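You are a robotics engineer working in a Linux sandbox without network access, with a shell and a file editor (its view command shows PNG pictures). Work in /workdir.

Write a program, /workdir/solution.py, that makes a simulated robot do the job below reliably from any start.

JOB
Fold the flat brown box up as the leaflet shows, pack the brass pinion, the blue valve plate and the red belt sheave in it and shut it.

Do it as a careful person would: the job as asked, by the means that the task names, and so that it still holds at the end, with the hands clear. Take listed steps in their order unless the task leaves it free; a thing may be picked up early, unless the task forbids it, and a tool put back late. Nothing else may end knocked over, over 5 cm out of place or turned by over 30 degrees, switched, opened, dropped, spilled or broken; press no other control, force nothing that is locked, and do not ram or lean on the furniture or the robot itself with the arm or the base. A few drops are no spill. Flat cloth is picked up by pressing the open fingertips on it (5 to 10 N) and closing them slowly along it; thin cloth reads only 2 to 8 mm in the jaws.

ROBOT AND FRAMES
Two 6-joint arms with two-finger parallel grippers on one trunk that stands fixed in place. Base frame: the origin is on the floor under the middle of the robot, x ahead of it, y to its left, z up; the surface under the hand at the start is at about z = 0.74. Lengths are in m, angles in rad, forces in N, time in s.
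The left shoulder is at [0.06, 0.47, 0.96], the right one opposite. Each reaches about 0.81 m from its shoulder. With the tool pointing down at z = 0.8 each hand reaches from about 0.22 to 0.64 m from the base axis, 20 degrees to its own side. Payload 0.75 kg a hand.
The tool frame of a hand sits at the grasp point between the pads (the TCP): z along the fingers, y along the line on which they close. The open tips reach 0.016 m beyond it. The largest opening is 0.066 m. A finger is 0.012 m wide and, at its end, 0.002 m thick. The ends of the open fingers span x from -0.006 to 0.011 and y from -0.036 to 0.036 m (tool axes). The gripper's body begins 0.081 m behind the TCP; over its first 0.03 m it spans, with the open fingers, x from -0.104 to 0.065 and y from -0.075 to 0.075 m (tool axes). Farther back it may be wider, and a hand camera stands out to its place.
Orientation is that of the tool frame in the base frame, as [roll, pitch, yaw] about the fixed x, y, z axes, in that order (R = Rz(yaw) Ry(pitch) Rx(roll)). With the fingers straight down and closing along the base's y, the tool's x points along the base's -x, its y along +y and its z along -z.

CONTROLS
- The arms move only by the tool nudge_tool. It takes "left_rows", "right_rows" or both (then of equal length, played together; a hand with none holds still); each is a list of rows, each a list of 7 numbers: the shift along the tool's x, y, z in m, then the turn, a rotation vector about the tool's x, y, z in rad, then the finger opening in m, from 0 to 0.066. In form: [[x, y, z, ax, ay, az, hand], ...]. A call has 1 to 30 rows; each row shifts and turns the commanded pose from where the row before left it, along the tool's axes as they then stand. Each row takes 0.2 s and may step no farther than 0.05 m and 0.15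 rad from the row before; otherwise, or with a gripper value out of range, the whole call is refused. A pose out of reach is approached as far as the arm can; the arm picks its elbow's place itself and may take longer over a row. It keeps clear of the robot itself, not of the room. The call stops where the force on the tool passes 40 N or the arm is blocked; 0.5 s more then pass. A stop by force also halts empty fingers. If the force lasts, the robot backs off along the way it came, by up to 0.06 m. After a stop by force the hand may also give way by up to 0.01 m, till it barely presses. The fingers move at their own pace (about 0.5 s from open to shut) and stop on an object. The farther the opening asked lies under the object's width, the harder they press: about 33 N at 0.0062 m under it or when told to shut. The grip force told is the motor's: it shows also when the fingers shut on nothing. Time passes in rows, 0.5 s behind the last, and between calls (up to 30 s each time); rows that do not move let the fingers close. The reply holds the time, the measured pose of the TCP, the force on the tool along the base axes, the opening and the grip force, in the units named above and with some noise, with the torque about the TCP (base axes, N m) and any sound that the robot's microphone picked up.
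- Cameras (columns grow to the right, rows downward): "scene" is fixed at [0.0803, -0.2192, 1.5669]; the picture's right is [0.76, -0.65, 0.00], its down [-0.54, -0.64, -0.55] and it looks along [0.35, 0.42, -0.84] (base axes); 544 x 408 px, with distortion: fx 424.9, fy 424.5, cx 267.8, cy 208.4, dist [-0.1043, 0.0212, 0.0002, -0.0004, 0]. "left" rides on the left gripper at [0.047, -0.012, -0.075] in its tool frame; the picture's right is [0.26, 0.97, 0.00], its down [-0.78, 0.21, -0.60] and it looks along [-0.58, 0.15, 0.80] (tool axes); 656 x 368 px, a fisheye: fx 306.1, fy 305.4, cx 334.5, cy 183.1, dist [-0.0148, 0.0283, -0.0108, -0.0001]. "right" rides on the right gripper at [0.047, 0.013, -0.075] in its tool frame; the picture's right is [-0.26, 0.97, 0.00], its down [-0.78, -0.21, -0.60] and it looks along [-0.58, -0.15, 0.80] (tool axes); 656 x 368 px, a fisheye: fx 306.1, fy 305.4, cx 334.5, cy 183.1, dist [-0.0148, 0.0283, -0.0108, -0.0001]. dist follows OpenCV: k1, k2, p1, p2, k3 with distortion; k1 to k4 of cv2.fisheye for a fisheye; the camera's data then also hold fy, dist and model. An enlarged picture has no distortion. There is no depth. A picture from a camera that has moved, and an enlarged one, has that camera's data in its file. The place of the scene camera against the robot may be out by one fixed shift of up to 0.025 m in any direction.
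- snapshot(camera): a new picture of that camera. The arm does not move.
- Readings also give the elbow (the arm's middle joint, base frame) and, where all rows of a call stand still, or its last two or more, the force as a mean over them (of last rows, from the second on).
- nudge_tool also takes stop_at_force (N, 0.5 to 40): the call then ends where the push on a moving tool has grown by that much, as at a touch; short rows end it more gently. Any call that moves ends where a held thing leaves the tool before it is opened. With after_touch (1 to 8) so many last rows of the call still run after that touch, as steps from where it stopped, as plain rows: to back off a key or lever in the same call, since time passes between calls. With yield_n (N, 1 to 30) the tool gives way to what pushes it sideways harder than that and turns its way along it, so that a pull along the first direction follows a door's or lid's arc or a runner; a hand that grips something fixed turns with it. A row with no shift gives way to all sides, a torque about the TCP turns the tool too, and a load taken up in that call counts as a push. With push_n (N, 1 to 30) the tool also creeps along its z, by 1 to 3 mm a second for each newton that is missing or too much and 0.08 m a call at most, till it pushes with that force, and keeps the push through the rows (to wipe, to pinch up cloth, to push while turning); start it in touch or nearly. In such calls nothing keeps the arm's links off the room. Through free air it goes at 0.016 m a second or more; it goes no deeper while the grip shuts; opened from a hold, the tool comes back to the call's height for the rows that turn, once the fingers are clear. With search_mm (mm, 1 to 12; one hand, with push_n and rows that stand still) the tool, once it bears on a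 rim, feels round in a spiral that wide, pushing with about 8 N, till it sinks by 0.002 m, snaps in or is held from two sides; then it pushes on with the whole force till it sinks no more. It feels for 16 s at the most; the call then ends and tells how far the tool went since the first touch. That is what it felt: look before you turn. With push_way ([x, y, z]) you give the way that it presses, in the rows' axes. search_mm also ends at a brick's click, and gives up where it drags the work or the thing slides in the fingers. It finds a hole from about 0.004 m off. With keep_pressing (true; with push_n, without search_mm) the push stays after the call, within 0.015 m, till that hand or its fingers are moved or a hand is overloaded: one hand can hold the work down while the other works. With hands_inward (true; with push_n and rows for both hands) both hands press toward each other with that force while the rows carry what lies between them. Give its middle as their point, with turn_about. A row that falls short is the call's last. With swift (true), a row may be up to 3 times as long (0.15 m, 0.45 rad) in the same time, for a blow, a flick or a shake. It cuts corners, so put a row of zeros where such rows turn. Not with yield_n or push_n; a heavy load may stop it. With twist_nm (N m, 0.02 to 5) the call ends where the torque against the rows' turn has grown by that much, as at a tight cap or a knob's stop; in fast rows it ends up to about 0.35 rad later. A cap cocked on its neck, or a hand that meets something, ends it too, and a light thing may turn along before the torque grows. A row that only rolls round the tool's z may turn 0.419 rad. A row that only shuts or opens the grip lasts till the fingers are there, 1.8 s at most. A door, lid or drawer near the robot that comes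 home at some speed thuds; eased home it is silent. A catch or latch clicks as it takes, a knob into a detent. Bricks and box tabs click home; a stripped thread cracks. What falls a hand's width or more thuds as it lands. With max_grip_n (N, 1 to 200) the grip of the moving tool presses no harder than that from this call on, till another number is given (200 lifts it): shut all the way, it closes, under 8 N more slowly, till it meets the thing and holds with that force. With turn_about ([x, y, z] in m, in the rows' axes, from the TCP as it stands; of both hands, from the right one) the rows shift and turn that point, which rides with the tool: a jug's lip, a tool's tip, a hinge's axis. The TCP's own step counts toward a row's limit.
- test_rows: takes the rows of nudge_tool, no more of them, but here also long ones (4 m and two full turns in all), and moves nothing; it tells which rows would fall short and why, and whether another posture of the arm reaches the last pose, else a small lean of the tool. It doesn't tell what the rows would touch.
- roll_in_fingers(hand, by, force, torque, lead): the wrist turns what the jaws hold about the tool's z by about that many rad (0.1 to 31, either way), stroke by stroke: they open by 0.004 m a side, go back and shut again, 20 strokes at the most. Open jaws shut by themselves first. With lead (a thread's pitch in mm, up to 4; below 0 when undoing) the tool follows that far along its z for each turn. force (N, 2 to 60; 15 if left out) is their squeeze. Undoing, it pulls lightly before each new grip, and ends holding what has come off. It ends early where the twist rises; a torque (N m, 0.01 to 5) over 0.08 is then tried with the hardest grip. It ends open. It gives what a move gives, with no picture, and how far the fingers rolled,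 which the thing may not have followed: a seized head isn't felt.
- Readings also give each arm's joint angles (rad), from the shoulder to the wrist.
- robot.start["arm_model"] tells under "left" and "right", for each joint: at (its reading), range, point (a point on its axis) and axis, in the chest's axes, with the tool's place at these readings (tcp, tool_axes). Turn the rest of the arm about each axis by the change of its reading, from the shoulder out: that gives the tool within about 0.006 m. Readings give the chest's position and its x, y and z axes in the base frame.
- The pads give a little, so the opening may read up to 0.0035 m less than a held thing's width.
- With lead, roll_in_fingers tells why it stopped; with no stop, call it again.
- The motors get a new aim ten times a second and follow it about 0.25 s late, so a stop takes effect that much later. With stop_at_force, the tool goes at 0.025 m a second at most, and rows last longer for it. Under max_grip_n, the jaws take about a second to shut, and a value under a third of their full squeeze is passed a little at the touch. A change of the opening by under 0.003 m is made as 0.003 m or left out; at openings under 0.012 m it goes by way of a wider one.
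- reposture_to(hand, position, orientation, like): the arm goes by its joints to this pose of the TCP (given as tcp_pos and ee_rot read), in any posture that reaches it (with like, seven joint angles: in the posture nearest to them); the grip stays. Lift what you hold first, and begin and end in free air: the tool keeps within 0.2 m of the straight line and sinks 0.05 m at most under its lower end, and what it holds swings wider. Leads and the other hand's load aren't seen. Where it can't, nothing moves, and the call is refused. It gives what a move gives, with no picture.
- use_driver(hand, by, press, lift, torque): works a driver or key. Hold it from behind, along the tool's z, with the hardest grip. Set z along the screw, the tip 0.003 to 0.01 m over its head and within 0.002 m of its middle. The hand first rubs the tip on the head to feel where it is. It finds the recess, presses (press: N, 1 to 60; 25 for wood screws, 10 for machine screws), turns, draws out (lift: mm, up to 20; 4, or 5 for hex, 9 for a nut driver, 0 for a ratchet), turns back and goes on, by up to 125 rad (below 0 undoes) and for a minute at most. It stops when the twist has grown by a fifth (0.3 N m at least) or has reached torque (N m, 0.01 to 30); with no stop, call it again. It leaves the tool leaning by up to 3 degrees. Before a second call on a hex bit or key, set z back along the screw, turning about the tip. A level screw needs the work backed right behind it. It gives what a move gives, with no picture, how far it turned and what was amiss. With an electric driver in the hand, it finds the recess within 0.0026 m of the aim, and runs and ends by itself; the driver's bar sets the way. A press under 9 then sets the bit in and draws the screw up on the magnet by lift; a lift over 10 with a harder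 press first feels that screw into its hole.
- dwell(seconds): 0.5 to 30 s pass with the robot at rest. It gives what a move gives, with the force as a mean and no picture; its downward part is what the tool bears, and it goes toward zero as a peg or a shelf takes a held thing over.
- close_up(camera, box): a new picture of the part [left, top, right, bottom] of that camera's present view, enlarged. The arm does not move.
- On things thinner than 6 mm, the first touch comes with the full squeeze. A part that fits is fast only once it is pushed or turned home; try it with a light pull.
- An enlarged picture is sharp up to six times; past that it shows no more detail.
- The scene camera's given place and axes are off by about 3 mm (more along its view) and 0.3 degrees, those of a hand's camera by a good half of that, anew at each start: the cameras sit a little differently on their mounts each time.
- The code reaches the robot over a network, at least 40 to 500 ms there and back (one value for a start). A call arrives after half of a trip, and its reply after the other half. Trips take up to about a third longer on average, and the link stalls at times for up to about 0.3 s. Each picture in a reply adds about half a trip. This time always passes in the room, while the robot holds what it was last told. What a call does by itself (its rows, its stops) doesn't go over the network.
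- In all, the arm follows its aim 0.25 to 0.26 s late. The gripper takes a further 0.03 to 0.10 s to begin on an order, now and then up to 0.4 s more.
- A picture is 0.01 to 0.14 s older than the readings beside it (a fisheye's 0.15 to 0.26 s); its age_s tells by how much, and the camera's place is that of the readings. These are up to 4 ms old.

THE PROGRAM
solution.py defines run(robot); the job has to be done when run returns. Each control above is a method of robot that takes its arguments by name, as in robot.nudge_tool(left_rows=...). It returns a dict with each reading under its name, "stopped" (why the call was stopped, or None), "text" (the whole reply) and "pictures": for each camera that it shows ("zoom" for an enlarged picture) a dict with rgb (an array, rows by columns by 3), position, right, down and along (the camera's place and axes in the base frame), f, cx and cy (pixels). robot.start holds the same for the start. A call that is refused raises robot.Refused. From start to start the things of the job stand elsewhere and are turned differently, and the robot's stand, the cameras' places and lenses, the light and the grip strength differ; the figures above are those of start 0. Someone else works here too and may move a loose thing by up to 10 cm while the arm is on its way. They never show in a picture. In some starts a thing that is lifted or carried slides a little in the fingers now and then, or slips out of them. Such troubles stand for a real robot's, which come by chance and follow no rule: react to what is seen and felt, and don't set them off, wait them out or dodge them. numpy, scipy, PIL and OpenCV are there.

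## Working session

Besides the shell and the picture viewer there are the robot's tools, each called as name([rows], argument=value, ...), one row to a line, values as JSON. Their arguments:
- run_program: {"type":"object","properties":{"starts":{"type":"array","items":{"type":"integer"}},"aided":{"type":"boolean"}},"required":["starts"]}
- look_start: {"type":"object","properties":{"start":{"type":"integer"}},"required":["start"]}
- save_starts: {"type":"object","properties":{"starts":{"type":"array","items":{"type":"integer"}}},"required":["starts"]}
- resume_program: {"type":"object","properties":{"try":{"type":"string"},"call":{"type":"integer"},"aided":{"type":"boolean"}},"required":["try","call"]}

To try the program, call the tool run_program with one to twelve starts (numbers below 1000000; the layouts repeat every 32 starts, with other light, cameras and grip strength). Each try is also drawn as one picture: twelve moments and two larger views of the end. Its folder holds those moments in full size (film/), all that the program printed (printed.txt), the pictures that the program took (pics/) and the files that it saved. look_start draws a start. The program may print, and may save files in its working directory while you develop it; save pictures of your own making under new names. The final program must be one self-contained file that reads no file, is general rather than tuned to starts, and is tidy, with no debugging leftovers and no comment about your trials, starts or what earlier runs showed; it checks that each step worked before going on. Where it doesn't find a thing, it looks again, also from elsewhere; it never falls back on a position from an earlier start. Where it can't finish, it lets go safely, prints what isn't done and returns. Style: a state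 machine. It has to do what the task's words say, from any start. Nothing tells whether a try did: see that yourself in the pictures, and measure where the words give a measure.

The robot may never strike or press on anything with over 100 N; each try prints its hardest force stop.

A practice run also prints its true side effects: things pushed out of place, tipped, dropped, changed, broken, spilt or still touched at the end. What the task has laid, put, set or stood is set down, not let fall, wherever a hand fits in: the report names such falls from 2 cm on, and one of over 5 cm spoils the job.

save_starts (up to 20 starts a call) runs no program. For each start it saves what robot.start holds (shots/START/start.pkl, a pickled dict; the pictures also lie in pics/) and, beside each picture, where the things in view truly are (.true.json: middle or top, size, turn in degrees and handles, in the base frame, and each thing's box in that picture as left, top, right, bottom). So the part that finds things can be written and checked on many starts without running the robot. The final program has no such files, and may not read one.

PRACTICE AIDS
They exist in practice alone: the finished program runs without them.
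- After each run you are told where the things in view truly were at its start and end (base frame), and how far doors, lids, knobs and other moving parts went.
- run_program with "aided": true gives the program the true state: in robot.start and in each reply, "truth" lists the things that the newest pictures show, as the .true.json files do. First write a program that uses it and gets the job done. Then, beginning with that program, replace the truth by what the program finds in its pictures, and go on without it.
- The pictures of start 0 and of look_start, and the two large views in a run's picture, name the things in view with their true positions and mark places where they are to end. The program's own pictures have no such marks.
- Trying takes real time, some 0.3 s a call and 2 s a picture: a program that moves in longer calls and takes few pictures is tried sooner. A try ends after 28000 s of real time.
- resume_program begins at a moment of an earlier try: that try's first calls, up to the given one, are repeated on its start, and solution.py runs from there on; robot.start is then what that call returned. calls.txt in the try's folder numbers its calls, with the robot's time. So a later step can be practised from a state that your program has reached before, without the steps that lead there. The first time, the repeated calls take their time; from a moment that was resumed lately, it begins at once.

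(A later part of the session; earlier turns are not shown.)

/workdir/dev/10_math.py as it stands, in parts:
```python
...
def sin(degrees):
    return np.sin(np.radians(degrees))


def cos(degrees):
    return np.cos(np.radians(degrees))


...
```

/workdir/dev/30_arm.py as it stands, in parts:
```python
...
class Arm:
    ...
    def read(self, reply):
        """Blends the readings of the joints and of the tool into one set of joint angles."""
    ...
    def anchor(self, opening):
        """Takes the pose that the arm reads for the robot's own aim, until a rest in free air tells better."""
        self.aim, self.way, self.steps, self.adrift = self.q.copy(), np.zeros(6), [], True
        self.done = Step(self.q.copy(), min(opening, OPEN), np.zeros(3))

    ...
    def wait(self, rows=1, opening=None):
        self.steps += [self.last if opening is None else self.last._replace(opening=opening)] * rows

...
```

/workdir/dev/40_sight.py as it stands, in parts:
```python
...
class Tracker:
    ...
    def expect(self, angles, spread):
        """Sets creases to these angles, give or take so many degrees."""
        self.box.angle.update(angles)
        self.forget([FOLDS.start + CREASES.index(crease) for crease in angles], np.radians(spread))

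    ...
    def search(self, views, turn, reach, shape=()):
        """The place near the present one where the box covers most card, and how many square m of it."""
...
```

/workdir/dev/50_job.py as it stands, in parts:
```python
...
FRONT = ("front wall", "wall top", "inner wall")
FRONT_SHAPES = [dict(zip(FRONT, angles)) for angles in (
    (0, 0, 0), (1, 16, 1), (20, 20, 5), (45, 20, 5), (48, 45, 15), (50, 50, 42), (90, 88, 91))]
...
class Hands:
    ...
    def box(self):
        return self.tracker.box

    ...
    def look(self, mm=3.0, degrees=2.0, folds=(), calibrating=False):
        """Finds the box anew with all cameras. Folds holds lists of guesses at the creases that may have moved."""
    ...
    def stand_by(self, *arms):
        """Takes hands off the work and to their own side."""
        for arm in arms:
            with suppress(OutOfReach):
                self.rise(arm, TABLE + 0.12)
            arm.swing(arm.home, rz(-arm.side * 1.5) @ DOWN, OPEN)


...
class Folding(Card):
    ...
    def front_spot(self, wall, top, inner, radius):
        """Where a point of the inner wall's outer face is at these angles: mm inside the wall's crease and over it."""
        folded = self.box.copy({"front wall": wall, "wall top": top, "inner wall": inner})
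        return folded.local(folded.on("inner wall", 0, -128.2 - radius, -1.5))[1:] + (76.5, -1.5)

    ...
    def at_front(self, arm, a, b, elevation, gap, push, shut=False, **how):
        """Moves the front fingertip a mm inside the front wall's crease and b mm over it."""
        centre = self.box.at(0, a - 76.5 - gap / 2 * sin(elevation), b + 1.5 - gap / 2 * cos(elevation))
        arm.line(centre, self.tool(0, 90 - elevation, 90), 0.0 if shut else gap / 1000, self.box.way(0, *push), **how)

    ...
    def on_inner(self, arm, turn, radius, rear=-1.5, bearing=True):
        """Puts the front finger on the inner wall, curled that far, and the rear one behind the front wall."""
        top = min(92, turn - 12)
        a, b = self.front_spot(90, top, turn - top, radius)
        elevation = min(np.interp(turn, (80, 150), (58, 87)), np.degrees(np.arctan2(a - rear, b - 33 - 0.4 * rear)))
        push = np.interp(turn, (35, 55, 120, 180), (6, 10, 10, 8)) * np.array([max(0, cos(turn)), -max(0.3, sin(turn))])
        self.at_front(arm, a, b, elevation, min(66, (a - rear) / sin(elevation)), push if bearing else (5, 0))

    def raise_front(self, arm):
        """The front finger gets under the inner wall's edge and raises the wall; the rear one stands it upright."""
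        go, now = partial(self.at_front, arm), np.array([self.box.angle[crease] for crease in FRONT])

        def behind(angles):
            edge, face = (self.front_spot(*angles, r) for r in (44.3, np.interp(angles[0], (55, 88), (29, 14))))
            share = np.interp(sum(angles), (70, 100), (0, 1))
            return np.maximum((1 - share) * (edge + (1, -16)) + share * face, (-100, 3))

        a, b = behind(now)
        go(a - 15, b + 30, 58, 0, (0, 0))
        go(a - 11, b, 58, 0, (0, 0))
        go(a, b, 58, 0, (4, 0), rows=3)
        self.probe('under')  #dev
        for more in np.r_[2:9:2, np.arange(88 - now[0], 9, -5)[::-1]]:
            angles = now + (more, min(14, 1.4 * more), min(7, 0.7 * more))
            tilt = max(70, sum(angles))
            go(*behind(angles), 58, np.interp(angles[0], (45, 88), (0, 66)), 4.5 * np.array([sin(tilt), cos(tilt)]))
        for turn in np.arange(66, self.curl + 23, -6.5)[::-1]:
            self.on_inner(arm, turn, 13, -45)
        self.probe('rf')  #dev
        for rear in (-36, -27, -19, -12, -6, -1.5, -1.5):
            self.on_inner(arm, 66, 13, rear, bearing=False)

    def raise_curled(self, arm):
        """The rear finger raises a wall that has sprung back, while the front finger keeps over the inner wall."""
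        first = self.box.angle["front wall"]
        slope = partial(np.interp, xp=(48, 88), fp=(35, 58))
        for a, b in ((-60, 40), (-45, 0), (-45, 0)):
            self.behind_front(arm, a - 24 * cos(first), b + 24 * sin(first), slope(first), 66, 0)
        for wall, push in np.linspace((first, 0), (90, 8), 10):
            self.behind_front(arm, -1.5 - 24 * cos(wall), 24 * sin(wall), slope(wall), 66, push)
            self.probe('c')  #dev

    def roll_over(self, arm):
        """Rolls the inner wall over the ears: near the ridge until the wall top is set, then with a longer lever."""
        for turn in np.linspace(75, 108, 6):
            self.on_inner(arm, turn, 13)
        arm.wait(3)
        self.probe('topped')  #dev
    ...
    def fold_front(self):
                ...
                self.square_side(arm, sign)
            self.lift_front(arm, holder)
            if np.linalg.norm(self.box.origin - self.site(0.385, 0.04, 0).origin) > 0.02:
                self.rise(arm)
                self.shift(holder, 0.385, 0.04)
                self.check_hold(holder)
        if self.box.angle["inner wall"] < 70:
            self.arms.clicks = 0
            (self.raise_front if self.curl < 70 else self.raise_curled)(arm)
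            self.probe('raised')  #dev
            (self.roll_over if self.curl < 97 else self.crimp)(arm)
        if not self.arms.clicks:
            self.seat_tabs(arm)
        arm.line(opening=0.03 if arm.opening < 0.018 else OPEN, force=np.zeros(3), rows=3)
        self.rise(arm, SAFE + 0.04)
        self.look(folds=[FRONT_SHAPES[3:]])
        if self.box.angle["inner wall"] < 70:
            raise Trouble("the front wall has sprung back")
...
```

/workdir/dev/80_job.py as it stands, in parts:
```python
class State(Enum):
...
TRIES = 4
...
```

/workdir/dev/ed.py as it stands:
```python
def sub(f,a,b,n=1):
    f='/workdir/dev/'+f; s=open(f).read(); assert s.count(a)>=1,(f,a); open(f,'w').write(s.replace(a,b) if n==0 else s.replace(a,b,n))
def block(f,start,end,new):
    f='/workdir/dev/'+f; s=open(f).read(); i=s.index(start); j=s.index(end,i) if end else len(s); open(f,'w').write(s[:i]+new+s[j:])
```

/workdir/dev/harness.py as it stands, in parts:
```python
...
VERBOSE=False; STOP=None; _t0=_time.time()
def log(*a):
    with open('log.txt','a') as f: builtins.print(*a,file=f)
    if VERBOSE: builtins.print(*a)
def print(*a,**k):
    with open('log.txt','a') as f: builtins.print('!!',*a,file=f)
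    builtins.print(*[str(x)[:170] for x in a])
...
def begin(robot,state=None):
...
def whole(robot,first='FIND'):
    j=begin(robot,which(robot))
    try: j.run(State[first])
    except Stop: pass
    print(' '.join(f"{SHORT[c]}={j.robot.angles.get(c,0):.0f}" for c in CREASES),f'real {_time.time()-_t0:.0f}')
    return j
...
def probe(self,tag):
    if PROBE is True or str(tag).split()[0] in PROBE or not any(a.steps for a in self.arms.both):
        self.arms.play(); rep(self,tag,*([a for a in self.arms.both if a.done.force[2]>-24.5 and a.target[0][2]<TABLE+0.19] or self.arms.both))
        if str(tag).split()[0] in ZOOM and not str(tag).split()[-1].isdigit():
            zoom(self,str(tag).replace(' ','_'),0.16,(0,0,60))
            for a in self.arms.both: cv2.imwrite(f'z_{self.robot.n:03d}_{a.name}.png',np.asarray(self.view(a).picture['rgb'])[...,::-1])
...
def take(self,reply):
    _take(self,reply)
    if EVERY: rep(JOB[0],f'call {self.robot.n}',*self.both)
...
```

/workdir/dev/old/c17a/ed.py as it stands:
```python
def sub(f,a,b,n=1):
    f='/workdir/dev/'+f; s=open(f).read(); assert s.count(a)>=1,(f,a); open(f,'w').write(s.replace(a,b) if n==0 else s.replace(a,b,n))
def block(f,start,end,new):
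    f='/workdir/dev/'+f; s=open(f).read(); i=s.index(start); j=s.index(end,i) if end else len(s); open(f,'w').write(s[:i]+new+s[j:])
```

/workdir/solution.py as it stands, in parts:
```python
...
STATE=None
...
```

```bash
cd /workdir; grep -B2 "FW=0 WT=0\|WT=0 IW=0" runs/145_start230/log.txt | cut -c1-100; grep -c . runs/145_start230/log.txt; python3 - <<'E'
import glob,re,collections
c=collections.Counter()
for f in sorted(glob.glob('runs/1[23][0-9]_start*/log.txt')):
    t=open(f).read()
    m=re.search(r'## call \d+ FRONT_WALL(.*?)(eased|topped|rolled|seated)',t,re.S)
    if m and '## call 0 FIND' in t: c[m[1].count('\nlook')]+=1
print(c)
E
```

```text
   ki [6. 6. 5.] WT=6 IW=6 | r [ 0 -138  27] e[-5 1 -1] F[-4 -11 -5] g66.1
   ki [7. 7. 6.]  | r [ 0 -138  29] e[-4 1 -2] F[-4 -10 -4] g66.1
   ki [9. 7. 6.] FW=0 WT=0 IW=0 | r [-2 -121  42] e[-7 17 8] F[0 -1 -5] g66.1
--
   ki [6. 6. 5.] WT=6 | r [ 0 -139  25] e[-4 1 -2] F[-3 -11 -5] g66.1
   ki [7. 7. 6.] IW=6 | r [ 1 -138  28] e[-4 0 -2] F[-3 -11 -5] g66.1
   ki [9. 7. 6.] FW=0 WT=0 IW=0 | r [ 1 -125  41] e[-4 13 6] F[2 0 -4] g66.1
--
   ki [7. 7. 6.] FW=6 | r [ 1 -138  28] e[-4 0 -3] F[-3 -10 -4] g66.1
   ki [9. 7. 6.] WT=8 | r [ 1 -137  32] e[-3 1 -3] F[-4 -10 -5] g66.1
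   ki [10.  8.  7.] FW=0 WT=0 IW=0 | r [-3 -119  44] e[-7 18 7] F[0 -1 -5] g66.1
--
   ki [10.  8.  7.] IW=8 | r [ 4 -136  37] e[-1 1 0] F[-1 -7 -5] g66.1
   ki [11.  9.  8.] FW=11 WT=10 | r [ 4 -135  41] e[-1 1 0] F[-1 -8 -4] g66.1
   ki [12. 10.  9.] FW=0 WT=0 IW=0 | r [-1 -119  49] e[-6 15 5] F[0 0 -5] g66.1
123
Counter({3: 42, 4: 4})
```

```bash
cd /workdir; sed -n 55,106p dev/80_job.py; dev/mk runs/138_start230/state_147_FRONT_WALL.pkl <<'E'
PROBE=['under','rf','raised','topped','rolled']; TRIES=1; STOP='BACK_WALL'; VERBOSE=True
def run(robot):
    j=begin(robot,STATE); j.arms.take(robot.start)
    for a in j.arms.both: a.anchor(a.opening)
    j.tracker.expect(FRONT_SHAPES[1],3)
    j.stand_by(*j.arms.both); j.look(20,5); j.stand_by(*j.arms.both); j.look()
    try: j.run(State.FRONT_WALL)
    except Stop: pass
E
```

```text
                arm.swing(np.array([0.38, 0.08 + 0.14 * arm.side, TABLE + height]), axes)
            views += self.look(0, 0, calibrating=True)
        for view in views:
            view.correct(self.tracker.mount[view.camera])
        self.table.add(views)

    def step(self, state):
        return {State.FIND: self.find_box,
                State.CLEAR: self.clear_ground,
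                State.TURN: self.turn_round,
                State.PLACE: partial(self.line_up, 0.385, 0.09),
                State.FAR_SIDE: partial(self.fold_side, 1),
                State.NEAR_SIDE: partial(self.fold_side, -1),
                State.BACK_EARS: partial(self.fold_ears, "back"),
                State.FRONT_EARS: partial(self.fold_ears, "front"),
                State.FRONT_WALL: self.fold_front,
                State.BACK_WALL: self.raise_back,
                State.PACK: self.pack_all,
                State.FAR_WING: partial(self.fold_wing, 1),
                State.NEAR_WING: partial(self.fold_wing, -1),
                State.FLAP: self.fold_flap,
                State.SHUT: self.shut_lid}[state]

    def let_go(self, folds):
        """Takes both hands off the work and looks at it afresh."""
        for escape in (0, 0.015, 0.03, 0.03):
            with suppress(Trouble, self.robot.Refused):
                for arm in self.arms.both:
                    arm.steps = []
                    self.arms.untwist(arm)
                    tip, opening = arm.target[0], arm.opening + 0.014 * (arm.opening > 0.002)
                    arm.line(tip + escape * unit(arm.home - tip), opening=opening, pace=0.04)
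                    arm.line(force=np.zeros(3), rows=3)
                self.stand_by(self.left, self.right)
                self.look(20, 5, folds)
                return

    def run(self, state=State.FIND):
        troubles = Counter()
        while state is not State.DONE and troubles[state] < TRIES:
            self.entered(state)  #dev
            try:
                self.step(state)()
                state = ORDER[ORDER.index(state) + 1]
            except (Trouble, self.robot.Refused) as trouble:
                print(f"Trying to {state.value}: {trouble}")
                troubles[state] += 1
                self.let_go(LOOSE.get(state, ()))
                if isinstance(trouble, Undone) and troubles[state] < TRIES:
                    state = trouble.state
        left = [later.value for later in ORDER[ORDER.index(state):-1]]
        print("Not done: " + ", ".join(left) if left else "The box is folded, packed and shut.")
```

resume_program(try="138_start230", call=162, aided=true)

```text
start 230: the program crashed; ended at 329 s after 0 calls; force stops 0; side effects: sb box is still touched; picture: runs/147_start230/film.png
truly, at the start (base frame, m): flat brown box middle [0.382, 0.317, 0.741], turned 2.0 degrees; brass pinion middle [0.418, 0.002, 0.749], turned 59.0 degrees; flat brown box inside top [0.382, 0.319, 0.743], turned 2.0 degrees; blue valve plate middle [0.515, 0.026, 0.749], turned 59.0 degrees; red belt sheave middle [0.465, -0.183, 0.749], turned -172.0 degrees; flat brown box right side middle [0.497, 0.321, 0.741], turned to 0.0 degrees (shut 90.0, open 0.0); flat brown box back wall middle [0.379, 0.417, 0.741], turned to -0.0 degrees (shut 90.0, open 0.0); flat brown box front wall middle [0.386, 0.218, 0.741], turned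 to -0.0 degrees (shut 90.0, open 0.0); flat brown box right back ear middle [0.493, 0.42, 0.741], turned to 0.0 degrees (shut 90.0, open 0.0); flat brown box wall top middle [0.387, 0.192, 0.741], turned to -0.0 degrees (shut 90.0, open 0.0); flat brown box left side middle [0.268, 0.313, 0.741], turned to 0.0 degrees (shut 90.0, open 0.0); flat brown box right front ear middle [0.5, 0.22, 0.741], turned to -0.0 degrees (shut 90.0, open 0.0); flat brown box inner wall middle [0.388, 0.167, 0.741], turned to 0.0 degrees (shut 90.0, open 0.0); flat brown box left back ear middle [0.265, 0.412, 0.741], turned to 0.0 degrees (shut 90.0, open 0.0); flat brown box left front ear middle [0.272, 0.212, 0.741], turned to -0.0 degrees (shut 90.0, open 0.0); flat brown box lid middle [0.376, 0.511, 0.741], turned to 0.0 degrees (shut 90.0, open 0.0)
truly, at the end (base frame, m): flat brown box middle [0.383, 0.037, 0.741], turned -1.0 degrees; brass pinion middle [0.371, -0.233, 0.749], turned 44.0 degrees; flat brown box inside top [0.383, 0.039, 0.743], turned -1.0 degrees; blue valve plate middle [0.412, -0.31, 0.749], turned 25.0 degrees; red belt sheave middle [0.473, -0.233, 0.749], turned -179.0 degrees; flat brown box back wall middle [0.385, 0.136, 0.742], turned to 0.1 degrees (shut 90.0, open 0.0); flat brown box inner wall middle [0.381, -0.112, 0.752], turned to 17.6 degrees (shut 90.0, open 0.0); flat brown box right back ear middle [0.45, 0.108, 0.764], turned to 93.8 degrees (shut 90.0, open 0.0); flat brown box left back ear middle [0.318, 0.111, 0.764], turned to 90.7 degrees (shut 90.0, open 0.0); flat brown box wall top middle [0.381, -0.088, 0.742], turned to 6.8 degrees (shut 90.0, open 0.0); flat brown box front wall middle [0.382, -0.062, 0.742], turned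 to 0.0 degrees (shut 90.0, open 0.0); flat brown box right side middle [0.474, 0.036, 0.764], turned to 90.5 degrees (shut 90.0, open 0.0); flat brown box left side middle [0.292, 0.038, 0.764], turned to 90.2 degrees (shut 90.0, open 0.0); flat brown box right front ear middle [0.445, -0.037, 0.764], turned to 90.3 degrees (shut 90.0, open 0.0); flat brown box left front ear middle [0.319, -0.034, 0.764], turned to 92.3 degrees (shut 90.0, open 0.0); flat brown box lid middle [0.386, 0.23, 0.742], turned to -0.1 degrees (shut 90.0, open 0.0)
truly, parts that move: flat brown box right side turns from 90 (shut) to 0 (open) degrees: 0 at the start, 0 to 90.6 on the way, 90.5 at the end; flat brown box back wall turns from 90 (shut) to 0 (open) degrees: -0 at the start, -0 to 0.1 on the way, 0.1 at the end; flat brown box front wall turns from 90 (shut) to 0 (open) degrees: -0 at the start, -0 to 0.2 on the way, 0 at the end; flat brown box right back ear turns from 90 (shut) to 0 (open) degrees: 0 at the start, 0 to 93.9 on the way, 93.8 at the end; flat brown box wall top turns from 90 (shut) to 0 (open) degrees: -0 at the start, -0.1 to 23 on the way, 6.8 at the end; flat brown box left side turns from 90 (shut) to 0 (open) degrees: 0 at the start, 0 to 90.2 on the way, 90.2 at the end; flat brown box right front ear turns from 90 (shut) to 0 (open) degrees: -0 at the start, -0 to 90.4 on the way, 90.3 at the end; flat brown box inner wall turns from 90 (shut) to 0 (open) degrees: 0 at the start, 0 to 21 on the way, 17.6 at the end
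Traceback (most recent call last):
  File "solution.py", line 2185, in run
    j=begin(robot,STATE); j.arms.take(robot.start)
  File "solution.py", line 2103, in begin
    import base64; S=pickle.loads(base64.b64decode(state)); C.n=S['n']; C.angles.update(S.get('angles',{}))
                                  ~~~~~~~~~~~~~~~~^^^^^^^
TypeError: argument should be a bytes-like object or ASCII string, not 'list'
```

```bash
cd /workdir; cat > /tmp/from162.txt <<'E'
PROBE=['under','rf','raised','topped','rolled']; TRIES=1; STOP='BACK_WALL'; VERBOSE=True
def run(robot):
    j=begin(robot,STATE[0]); j.arms.take(robot.start)
    for a in j.arms.both: a.anchor(a.opening)
    j.tracker.expect(FRONT_SHAPES[1],3)
    j.stand_by(*j.arms.both); j.look(20,5); j.stand_by(*j.arms.both); j.look()
    try: j.run(State.FRONT_WALL)
    except Stop: pass
E
dev/mk runs/138_start230/state_147_FRONT_WALL.pkl < /tmp/from162.txt
```

```text
(no output)
```

resume_program(try="138_start230", call=162, aided=true)

```text
start 230: the program ran to its end; ended at 424 s after 40 calls; force stops 0; side effects: none; picture: runs/148_start230/film.png
truly, at the start (base frame, m): flat brown box middle [0.382, 0.317, 0.741], turned 2.0 degrees; brass pinion middle [0.418, 0.002, 0.749], turned 59.0 degrees; flat brown box inside top [0.382, 0.319, 0.743], turned 2.0 degrees; blue valve plate middle [0.515, 0.026, 0.749], turned 59.0 degrees; red belt sheave middle [0.465, -0.183, 0.749], turned -172.0 degrees; flat brown box right side middle [0.497, 0.321, 0.741], turned to 0.0 degrees (shut 90.0, open 0.0); flat brown box back wall middle [0.379, 0.417, 0.741], turned to -0.0 degrees (shut 90.0, open 0.0); flat brown box front wall middle [0.386, 0.218, 0.741], turned to -0.0 degrees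 (shut 90.0, open 0.0); flat brown box right back ear middle [0.493, 0.42, 0.741], turned to 0.0 degrees (shut 90.0, open 0.0); flat brown box wall top middle [0.387, 0.192, 0.741], turned to -0.0 degrees (shut 90.0, open 0.0); flat brown box left side middle [0.268, 0.313, 0.741], turned to 0.0 degrees (shut 90.0, open 0.0); flat brown box right front ear middle [0.5, 0.22, 0.741], turned to -0.0 degrees (shut 90.0, open 0.0); flat brown box inner wall middle [0.388, 0.167, 0.741], turned to 0.0 degrees (shut 90.0, open 0.0); flat brown box left back ear middle [0.265, 0.412, 0.741], turned to 0.0 degrees (shut 90.0, open 0.0); flat brown box left front ear middle [0.272, 0.212, 0.741], turned to -0.0 degrees (shut 90.0, open 0.0); flat brown box lid middle [0.376, 0.511, 0.741], turned to 0.0 degrees (shut 90.0, open 0.0)
truly, at the end (base frame, m): flat brown box middle [0.385, 0.039, 0.742], turned 0.0 degrees; brass pinion middle [0.371, -0.233, 0.749], turned 44.0 degrees; flat brown box inside top [0.385, 0.041, 0.743], turned 0.0 degrees; blue valve plate middle [0.412, -0.31, 0.749], turned 25.0 degrees; red belt sheave middle [0.473, -0.233, 0.749], turned -179.0 degrees; flat brown box lid flap middle [0.387, 0.322, 0.742], turned to 0.0 degrees (shut 90.0, open 0.0); flat brown box lid middle [0.387, 0.233, 0.742], turned to -0.0 degrees (shut 90.0, open 0.0); flat brown box wall top middle [0.385, -0.065, 0.781], turned to 31.5 degrees (shut 90.0, open 0.0); flat brown box inner wall middle [0.385, -0.045, 0.793], turned to 72.4 degrees (shut 90.0, open 0.0); flat brown box left lid wing middle [0.283, 0.236, 0.742], turned to 0.1 degrees (shut 90.0, open 0.0); flat brown box right lid wing middle [0.491, 0.235, 0.742], turned to 0.1 degrees (shut 90.0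, open 0.0); flat brown box front wall middle [0.385, -0.051, 0.759], turned to 52.4 degrees (shut 90.0, open 0.0); flat brown box left front ear middle [0.322, -0.034, 0.764], turned to 89.1 degrees (shut 90.0, open 0.0); flat brown box right front ear middle [0.448, -0.035, 0.764], turned to 89.1 degrees (shut 90.0, open 0.0); flat brown box back wall middle [0.386, 0.139, 0.742], turned to 0.0 degrees (shut 90.0, open 0.0); flat brown box left back ear middle [0.32, 0.113, 0.764], turned to 90.6 degrees (shut 90.0, open 0.0)
truly, parts that move: flat brown box right side turns from 90 (shut) to 0 (open) degrees: 0 at the start, 0 to 91.1 on the way, 90.6 at the end; flat brown box back wall turns from 90 (shut) to 0 (open) degrees: -0 at the start, -0 to 0.1 on the way, 0 at the end; flat brown box front wall turns from 90 (shut) to 0 (open) degrees: -0 at the start, -0 to 90.7 on the way, 52.4 at the end; flat brown box right back ear turns from 90 (shut) to 0 (open) degrees: 0 at the start, 0 to 93.8 on the way, 93.8 at the end; flat brown box wall top turns from 90 (shut) to 0 (open) degrees: -0 at the start, -0 to 53.8 on the way, 31.5 at the end; flat brown box left side turns from 90 (shut) to 0 (open) degrees: 0 at the start, 0 to 91 on the way, 90.2 at the end; flat brown box right front ear turns from 90 (shut) to 0 (open) degrees: -0 at the start, -0 to 93.9 on the way, 89.1 at the end; flat brown box inner wall turns from 90 (shut) to 0 (open) degrees: 0 at the start, 0 to 124 on the way, 72.4 at the end
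look 152 [382, 251, 241] m0.13 t=337 d[1 3]0 @[0.371, 0.049]-1 FW=0/3 WT=7/14 IW=18/-0
look 156 [381, 264, 238] m0.01 t=340 d[1 3]0 @[0.371, 0.049]-1
## call 156 FRONT_WALL real 14
   drag l -25 F[ 2.  0. 30.] z1
look 162 [306, 28, 93] m0.03 t=353 d[1 2]-0 @[0.385, 0.038]0 fS=90/76 nS=90/78
look 167 [316, 98, 129] m0.00 t=367 d[0 3]1 @[0.385, 0.038]-1 fS=91/91 nS=90/89
   under fS=91 nS=90 fFE=90 nFE=92 fBE=94 nBE=91 WT=6 IW=17 @=[0.385, 0.038]-1 | r [-3 -168  6] e[-3 1 1] F[-8 -11  5] g0.0
   rf FW=69 WT=26 IW=78 | r [-5 -86 36] e[-5 2 -3] F[-2 -5 6] g66.1
   raised fFE=94 nFE=94 FW=91 WT=15 IW=52 | r [-4 -68 47] e[-4 0 2] F[-2 -8 8] g30.0
   HALT stopped in row 4 (right hand): the held  [('left', [1.0, 0.0, 3.0], 0.0), ('right', [1.0, -0.0, 2.0], 23.9)]
   HALT stopped in row 7 (right hand): the held  [('left', [1.0, 1.0, 6.0], 0.0), ('right', [1.0, 1.0, 2.0], 22.0)]
   topped fFE=90 nFE=92 WT=23 IW=101 | r [-3 -69 38] e[-3 -2 -1] F[-4 -4 6] g22.0
   rolled IW=123 | r [0 -66 23] e[0 -1 1] F[-7 -8 7] g24.7
   seated nFE=90 WT=54 | r [2 -73 18] e[2 0 8] F[-7 -9 10] g8.4
   pushed WT=47 | r [2 -71 16] e[2 2 6] F[8 10 -3] g14.4
   pushed WT=49 IW=121 | r [2 -71 14] e[2 2 4] F[7 10 -3] g14.1
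   pushed IW=118 | r [1 -70 13] e[1 3 3] F[7 11 -4] g17.5
look 182 [286, 98, 179] m0.01 t=412 d[1 2]-0 @[0.385, 0.039]0 nFE=89/91 FW=52/51 WT=32/44 IW=72/55
Trying to roll the front wall over the ears: the front wall has sprung back
look 187 [332, 495, 478] m0.00 t=422 d[1 2]-0 @[0.385, 0.039]0
Not done: roll the front wall over the ears, raise the back wall, pack the three parts, fold the lid's far wing, fold the lid's near wing, fold the lid's flap, shut the l
```

```bash
cd /workdir; python3 - <<'E'
exec(open('dev/ed.py').read())
block('50_job.py','''    def raise_front(self, arm):''','''    def raise_curled(self, arm):''','''    def raise_front(self, arm):
        """The shut fingers get under the inner wall's edge and raise the wall until its crease has taken a set."""
        go, now = partial(self.at_front, arm), np.array([self.box.angle[crease] for crease in FRONT])

        def behind(angles):
            edge, face = (self.front_spot(*angles, radius) for radius in (44.3, 29))
            share = np.interp(sum(angles), (70, 100), (0, 1))
            return np.maximum((1 - share) * (edge + (1, -16)) + share * face, (-100, 3))

        a, b = behind(now)
        go(a - 15, b + 30, 58, 0, (0, 0))
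        go(a - 11, b, 58, 0, (0, 0))
        go(a, b, 58, 0, (4, 0), rows=3)
        self.probe('under')  #dev
        for more in np.r_[2:9:2, np.arange(82 - now[0], 9, -5)[::-1]]:
            angles = now + (more, min(14, 1.4 * more), min(7, 0.7 * more))
            tilt, push = max(70, sum(angles)), np.interp(angles[0], (40, 80), (4.5, 2.5))
            go(*behind(angles), 58, 0, push * np.array([sin(tilt), cos(tilt)]))
        arm.wait(5)
        self.probe('up')  #dev
        for wall, radius, elevation in ((70, 29, 52), (48, 27, 44), (32, 19, 40), (32, 11, 40)):
            go(*self.front_spot(wall, *now[1:], radius), elevation, 0, (0, 0))
        self.probe('back')  #dev

    def curl_front(self, arm):
        """The front finger pushes close to the wall top, so that this takes the bend; the rear one backs the wall."""
        now = np.array([self.box.angle[crease] for crease in FRONT[1:]])
        for wall in np.linspace(38, 88, 10):
            load, late = np.interp(wall, (45, 88), (0, 1)), np.interp(wall, (60, 88), (0, 1))
            spot = self.front_spot(wall, *(now + load * np.array([10, 4])), 11)
            self.at_front(arm, *spot, 40 + 8 * late, 60 * late, 4 * load * np.array([sin(wall), cos(wall)]))
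        self.probe('again')  #dev
        for turn in np.arange(66, self.curl + 16, -6.5)[::-1]:
            self.on_inner(arm, turn, 11, -45)
        self.probe('rf')  #dev
        for rear in (-36, -27, -19, -12, -6, -1.5, -1.5):
            self.on_inner(arm, 66, 12, rear, bearing=False)

''')
sub('50_job.py','''            (self.raise_front if self.curl < 70 else self.raise_curled)(arm)
''','''            if self.curl < 70:
                self.raise_front(arm)
                self.curl_front(arm)
            else:
                self.raise_curled(arm)
''')
E
sed -i "s/'under',/'up','back','again',/" /tmp/from162.txt
dev/mk runs/138_start230/state_147_FRONT_WALL.pkl < /tmp/from162.txt
```

```text
(no output)
```

resume_program(try="138_start230", call=162, aided=true)

```text
start 230: the program ran to its end; ended at 417 s after 37 calls; force stops 0; side effects: sb box is still touched; picture: runs/149_start230/film.png
truly, at the start (base frame, m): flat brown box middle [0.382, 0.317, 0.741], turned 2.0 degrees; brass pinion middle [0.418, 0.002, 0.749], turned 59.0 degrees; flat brown box inside top [0.382, 0.319, 0.743], turned 2.0 degrees; blue valve plate middle [0.515, 0.026, 0.749], turned 59.0 degrees; red belt sheave middle [0.465, -0.183, 0.749], turned -172.0 degrees; flat brown box right side middle [0.497, 0.321, 0.741], turned to 0.0 degrees (shut 90.0, open 0.0); flat brown box back wall middle [0.379, 0.417, 0.741], turned to -0.0 degrees (shut 90.0, open 0.0); flat brown box front wall middle [0.386, 0.218, 0.741], turned to -0.0 degrees (shut 90.0, open 0.0); flat brown box right back ear middle [0.493, 0.42, 0.741], turned to 0.0 degrees (shut 90.0, open 0.0); flat brown box wall top middle [0.387, 0.192, 0.741], turned to -0.0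 degrees (shut 90.0, open 0.0); flat brown box left side middle [0.268, 0.313, 0.741], turned to 0.0 degrees (shut 90.0, open 0.0); flat brown box right front ear middle [0.5, 0.22, 0.741], turned to -0.0 degrees (shut 90.0, open 0.0); flat brown box inner wall middle [0.388, 0.167, 0.741], turned to 0.0 degrees (shut 90.0, open 0.0); flat brown box left back ear middle [0.265, 0.412, 0.741], turned to 0.0 degrees (shut 90.0, open 0.0); flat brown box left front ear middle [0.272, 0.212, 0.741], turned to -0.0 degrees (shut 90.0, open 0.0); flat brown box lid middle [0.376, 0.511, 0.741], turned to 0.0 degrees (shut 90.0, open 0.0)
truly, at the end (base frame, m): flat brown box middle [0.385, 0.039, 0.741], turned 0.0 degrees; brass pinion middle [0.371, -0.233, 0.749], turned 44.0 degrees; flat brown box inside top [0.385, 0.041, 0.743], turned 0.0 degrees; blue valve plate middle [0.412, -0.31, 0.749], turned 25.0 degrees; red belt sheave middle [0.473, -0.233, 0.749], turned -179.0 degrees; flat brown box wall top middle [0.385, -0.034, 0.787], turned to 89.7 degrees (shut 90.0, open 0.0); flat brown box back wall middle [0.386, 0.138, 0.742], turned to 0.0 degrees (shut 90.0, open 0.0); flat brown box right back ear middle [0.452, 0.11, 0.764], turned to 93.8 degrees (shut 90.0, open 0.0); flat brown box left back ear middle [0.32, 0.112, 0.764], turned to 90.6 degrees (shut 90.0, open 0.0); flat brown box inner wall middle [0.385, -0.031, 0.764], turned to 89.4 degrees (shut 90.0, open 0.0); flat brown box front wall middle [0.385, -0.038, 0.764], turned to 89.4 degrees (shut 90.0, open 0.0); flat brown box right front ear middle [0.448, -0.035, 0.764], turned to 89.6 degrees (shut 90.0, open 0.0); flat brown box right side middle [0.477, 0.039, 0.764], turned to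 90.0 degrees (shut 90.0, open 0.0); flat brown box left side middle [0.294, 0.04, 0.764], turned to 90.0 degrees (shut 90.0, open 0.0); flat brown box lid middle [0.386, 0.232, 0.742], turned to -0.0 degrees (shut 90.0, open 0.0); flat brown box right lid wing middle [0.49, 0.235, 0.742], turned to 0.1 degrees (shut 90.0, open 0.0)
truly, parts that move: flat brown box right side turns from 90 (shut) to 0 (open) degrees: 0 at the start, 0 to 90.6 on the way, 90 at the end; flat brown box back wall turns from 90 (shut) to 0 (open) degrees: -0 at the start, -0 to 0.1 on the way, 0 at the end; flat brown box front wall turns from 90 (shut) to 0 (open) degrees: -0 at the start, -0 to 91.4 on the way, 89.4 at the end; flat brown box right back ear turns from 90 (shut) to 0 (open) degrees: 0 at the start, 0 to 93.8 on the way, 93.8 at the end; flat brown box wall top turns from 90 (shut) to 0 (open) degrees: -0 at the start, -0 to 95.6 on the way, 89.7 at the end; flat brown box left side turns from 90 (shut) to 0 (open) degrees: 0 at the start, 0 to 90.2 on the way, 90 at the end; flat brown box right front ear turns from 90 (shut) to 0 (open) degrees: -0 at the start, -0 to 111.4 on the way, 89.6 at the end; flat brown box inner wall turns from 90 (shut) to 0 (open) degrees: 0 at the start, 0 to 105.5 on the way, 89.4 at the end
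look 152 [383, 252, 250] m0.13 t=336 d[0 3]0 @[0.372, 0.048]-1 FW=0/3 WT=7/14 IW=18/-0
look 156 [379, 262, 247] m0.01 t=340 d[0 3]0 @[0.372, 0.048]-1
## call 156 FRONT_WALL real 13
   drag l -25 F[ 1.  0. 29.] z1
look 162 [306, 34, 91] m0.04 t=352 d[0 2]1 @[0.385, 0.038]-1 fS=90/76 nS=90/78
look 167 [318, 98, 134] m0.00 t=367 d[1 3]1 @[0.384, 0.038]-1 fS=91/91 nS=90/90
   up fS=90 nS=90 fFE=90 nFE=92 fBE=94 nBE=91 FW=79 WT=18 IW=34 @=[0.384, 0.038]-1 | r [-3 -65 78] e[-3 2 0] F[-5 -7 3] g0.0
   back FW=40 WT=9 IW=19 | r [-3 -128  37] e[-3 0 0] F[-3 -3 3] g0.0
   again FW=86 WT=16 IW=31 | r [-1 -84 52] e[-1 9 9] F[-3 -6 6] g60.0
   rf FW=90 WT=26 IW=44 | r [-4 -81 41] e[-4 8 3] F[-3 -3 8] g66.1
   raised fFE=111 nFE=112 WT=21 IW=34 | r [-3 -69 50] e[-3 1 5] F[-3 -11 11] g28.9
   topped fFE=99 nFE=100 WT=52 IW=60 | r [-2 -67 39] e[-2 0 0] F[-4 -5 11] g23.9
   HALT stopped in row 25 (right hand): the held [('left', [0.0, 1.0, 3.0], 0.0), ('right', [1.0, 0.0, 2.0], 25.5)]
   rolled fFE=90 nFE=90 FW=88 WT=93 IW=55 | r [-1 -66 19] e[-1 -1 -3] F[-2 -3 3] g25.5
   HALT stopped in row 3 (right hand): the held  [('left', [1.0, 1.0, 4.0], 0.0), ('right', [1.0, 1.0, 2.0], 24.7)]
   seated FW=90 WT=70 IW=106 | r [1 -72 18] e[1 1 8] F[-10 -13 12] g10.3
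   HEARD 179 click, click
   pushed WT=80 IW=99 | r [2 -73 12] e[2 0 2] F[7 10 -4] g16.0
look 183 [269, 100, 140] m0.01 t=410 d[0 2]-0 @[0.385, 0.039]0 nFE=90/91 FW=90/88 WT=80/81(5) IW=99/91(6)
   pressed WT=90 IW=89 | r [0 -70 80] e[0 1 0] F[1 1 -4] g0.0
## call 184 BACK_WALL real 112
```

```bash
cd /workdir; python3 - <<'E'
exec(open('dev/ed.py').read())
sub('50_job.py','4 * load * np.array([sin(wall), cos(wall)]))','(1.5 * load, 0))')
sub('50_job.py','np.interp(turn, (35, 55, 120, 180), (6, 10, 10, 8))','np.interp(turn, (35, 55, 120, 180), (7, 12, 11, 8))')
E
dev/mk runs/138_start230/state_147_FRONT_WALL.pkl < /tmp/from162.txt
```

```text
(no output)
```

resume_program(try="138_start230", call=162, aided=true)

```text
start 230: the program ran to its end; ended at 414 s after 35 calls; force stops 0; side effects: sb box is still touched; picture: runs/150_start230/film.png
truly, at the start (base frame, m): flat brown box middle [0.382, 0.317, 0.741], turned 2.0 degrees; brass pinion middle [0.418, 0.002, 0.749], turned 59.0 degrees; flat brown box inside top [0.382, 0.319, 0.743], turned 2.0 degrees; blue valve plate middle [0.515, 0.026, 0.749], turned 59.0 degrees; red belt sheave middle [0.465, -0.183, 0.749], turned -172.0 degrees; flat brown box right side middle [0.497, 0.321, 0.741], turned to 0.0 degrees (shut 90.0, open 0.0); flat brown box back wall middle [0.379, 0.417, 0.741], turned to -0.0 degrees (shut 90.0, open 0.0); flat brown box front wall middle [0.386, 0.218, 0.741], turned to -0.0 degrees (shut 90.0, open 0.0); flat brown box right back ear middle [0.493, 0.42, 0.741], turned to 0.0 degrees (shut 90.0, open 0.0); flat brown box wall top middle [0.387, 0.192, 0.741], turned to -0.0 degrees (shut 90.0, open 0.0); flat brown box left side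 middle [0.268, 0.313, 0.741], turned to 0.0 degrees (shut 90.0, open 0.0); flat brown box right front ear middle [0.5, 0.22, 0.741], turned to -0.0 degrees (shut 90.0, open 0.0); flat brown box inner wall middle [0.388, 0.167, 0.741], turned to 0.0 degrees (shut 90.0, open 0.0); flat brown box left back ear middle [0.265, 0.412, 0.741], turned to 0.0 degrees (shut 90.0, open 0.0); flat brown box left front ear middle [0.272, 0.212, 0.741], turned to -0.0 degrees (shut 90.0, open 0.0); flat brown box lid middle [0.376, 0.511, 0.741], turned to 0.0 degrees (shut 90.0, open 0.0)
truly, at the end (base frame, m): flat brown box middle [0.385, 0.04, 0.741], turned 0.0 degrees; brass pinion middle [0.371, -0.233, 0.749], turned 44.0 degrees; flat brown box inside top [0.385, 0.041, 0.743], turned 0.0 degrees; blue valve plate middle [0.412, -0.31, 0.749], turned 25.0 degrees; red belt sheave middle [0.473, -0.233, 0.749], turned -179.0 degrees; flat brown box wall top middle [0.384, -0.034, 0.787], turned to 81.8 degrees (shut 90.0, open 0.0); flat brown box back wall middle [0.386, 0.139, 0.742], turned to 0.0 degrees (shut 90.0, open 0.0); flat brown box inner wall middle [0.384, -0.03, 0.765], turned to 97.2 degrees (shut 90.0, open 0.0); flat brown box right back ear middle [0.452, 0.111, 0.764], turned to 93.8 degrees (shut 90.0, open 0.0); flat brown box front wall middle [0.384, -0.037, 0.764], turned to 89.4 degrees (shut 90.0, open 0.0); flat brown box left back ear middle [0.319, 0.113, 0.764], turned to 90.6 degrees (shut 90.0, open 0.0); flat brown box right front ear middle [0.447, -0.034, 0.764], turned to 89.6 degrees (shut 90.0, open 0.0); flat brown box right side middle [0.476, 0.039, 0.764], turned to 89.9 degrees (shut 90.0, open 0.0); flat brown box left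 side middle [0.293, 0.04, 0.764], turned to 89.7 degrees (shut 90.0, open 0.0); flat brown box lid middle [0.387, 0.233, 0.742], turned to -0.1 degrees (shut 90.0, open 0.0); flat brown box right lid wing middle [0.491, 0.235, 0.742], turned to 0.1 degrees (shut 90.0, open 0.0)
truly, parts that move: flat brown box right side turns from 90 (shut) to 0 (open) degrees: 0 at the start, 0 to 90.6 on the way, 89.9 at the end; flat brown box back wall turns from 90 (shut) to 0 (open) degrees: -0 at the start, -0 to 0.1 on the way, 0 at the end; flat brown box front wall turns from 90 (shut) to 0 (open) degrees: -0 at the start, -0 to 91.4 on the way, 89.4 at the end; flat brown box right back ear turns from 90 (shut) to 0 (open) degrees: 0 at the start, 0 to 93.8 on the way, 93.8 at the end; flat brown box wall top turns from 90 (shut) to 0 (open) degrees: -0 at the start, -0 to 81.8 on the way, 81.8 at the end; flat brown box left side turns from 90 (shut) to 0 (open) degrees: 0 at the start, 0 to 90.2 on the way, 89.7 at the end; flat brown box right front ear turns from 90 (shut) to 0 (open) degrees: -0 at the start, -0 to 111.1 on the way, 89.6 at the end; flat brown box inner wall turns from 90 (shut) to 0 (open) degrees: 0 at the start, 0 to 100.5 on the way, 97.2 at the end
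look 152 [383, 252, 250] m0.13 t=336 d[0 3]0 @[0.372, 0.048]-1 FW=0/3 WT=7/14 IW=18/-0
look 156 [378, 266, 250] m0.01 t=340 d[0 3]0 @[0.372, 0.048]-1
## call 156 FRONT_WALL real 14
   drag l -25 F[-0.  0. 28.] z1
look 162 [305, 36, 92] m0.03 t=352 d[0 2]-0 @[0.385, 0.039]0 fS=90/76 nS=90/78
look 167 [318, 99, 132] m0.00 t=366 d[1 2]1 @[0.384, 0.039]-1 fS=91/91 nS=90/90
   up fS=90 nS=90 fFE=90 nFE=92 fBE=94 nBE=91 FW=79 WT=18 IW=33 @=[0.384, 0.039]-1 | r [-3 -64 78] e[-3 3 0] F[-5 -7 3] g0.0
   back FW=41 WT=9 IW=19 | r [-3 -127  38] e[-3 1 0] F[-3 -3 4] g0.0
   again FW=87 WT=15 IW=28 | r [1 -88 49] e[1 5 6] F[-4 -6 6] g59.7
   rf FW=91 WT=29 IW=44 | r [-2 -83 39] e[-2 6 1] F[-2 -3 9] g66.1
   raised fFE=111 nFE=111 WT=22 IW=33 | r [-1 -69 50] e[-1 1 4] F[-3 -9 10] g29.3
   topped fFE=93 nFE=93 WT=65 IW=64 | r [-1 -69 34] e[-1 -1 -5] F[-4 -4 8] g23.6
   rolled fFE=90 nFE=90 FW=89 WT=81 IW=67 | r [-2 -65 17] e[-2 0 -5] F[-8 -10  5] g26.6
   seated IW=100 | r [0 -73 12] e[0 0 2] F[-8 -12 12] g8.4
   HEARD 177 click, click
   pushed  | r [-2 -73  6] e[-2 0 -4] F[7 9 -4] g16.0
look 181 [259, 96, 136] m0.01 t=406 d[0 1]-0 @[0.385, 0.04]0 nFE=90/91 FW=90/89 WT=80/80(5) IW=99/91(6)
   pressed IW=97 | r [0 -70 76] e[0 1 -4] F[0 0 -4] g0.0
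## call 182 BACK_WALL real 108
```

```bash
cd /workdir; python3 - <<'E'
exec(open('dev/ed.py').read())
sub('50_job.py','np.array([10, 4])), 11)','np.array([10, 4])), 9)')
sub('50_job.py','(32, 19, 40), (32, 11, 40)','(32, 18, 40), (32, 9, 40)')
E
mkdir -p dev/old/c17b && cp dev/*.py dev/old/c17b/
cat > dev/front.sh <<'E'
#!/bin/bash
# front wall figures of a batch: dev/front.sh NNN
python3 - "$1" <<'P'
import glob,re,sys
for f in sorted(glob.glob(f'/workdir/runs/{sys.argv[1]}_start*/log.txt')):
    t=open(f).read()
    m=re.search(r'## call \d+ FRONT_WALL(.*?)(## call \d+ BACK_WALL|\Z)',t,re.S)
    if not m: continue
    st=dict(FW=0,WT=0,IW=0); out=[]
    for l in m[1].split('\n'):
        w=l.split(); old=dict(st)
        if not w: continue
        for c in st:
            x=re.search(' '+c+r'=(-?\d+)',l)
            if x: st[c]=int(x[1])
        if w[0]=='!!': out.append('!!')
        elif w[0] in('look','up','again','rf','raised','topped','rolled','eased','crimped','seated','pushed','pressed') and (st!=old or w[0]!='look'): out.append(f"{w[0][:2]}{st['FW']},{st['WT']},{st['IW']}")
    print(re.search(r'start(\d+)',f)[1],*out)
P
E
chmod +x dev/front.sh
dev/mk <<'E'
PROBE=['rf','topped']
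def run(robot): whole(robot)
E
```

```text
(no output)
```

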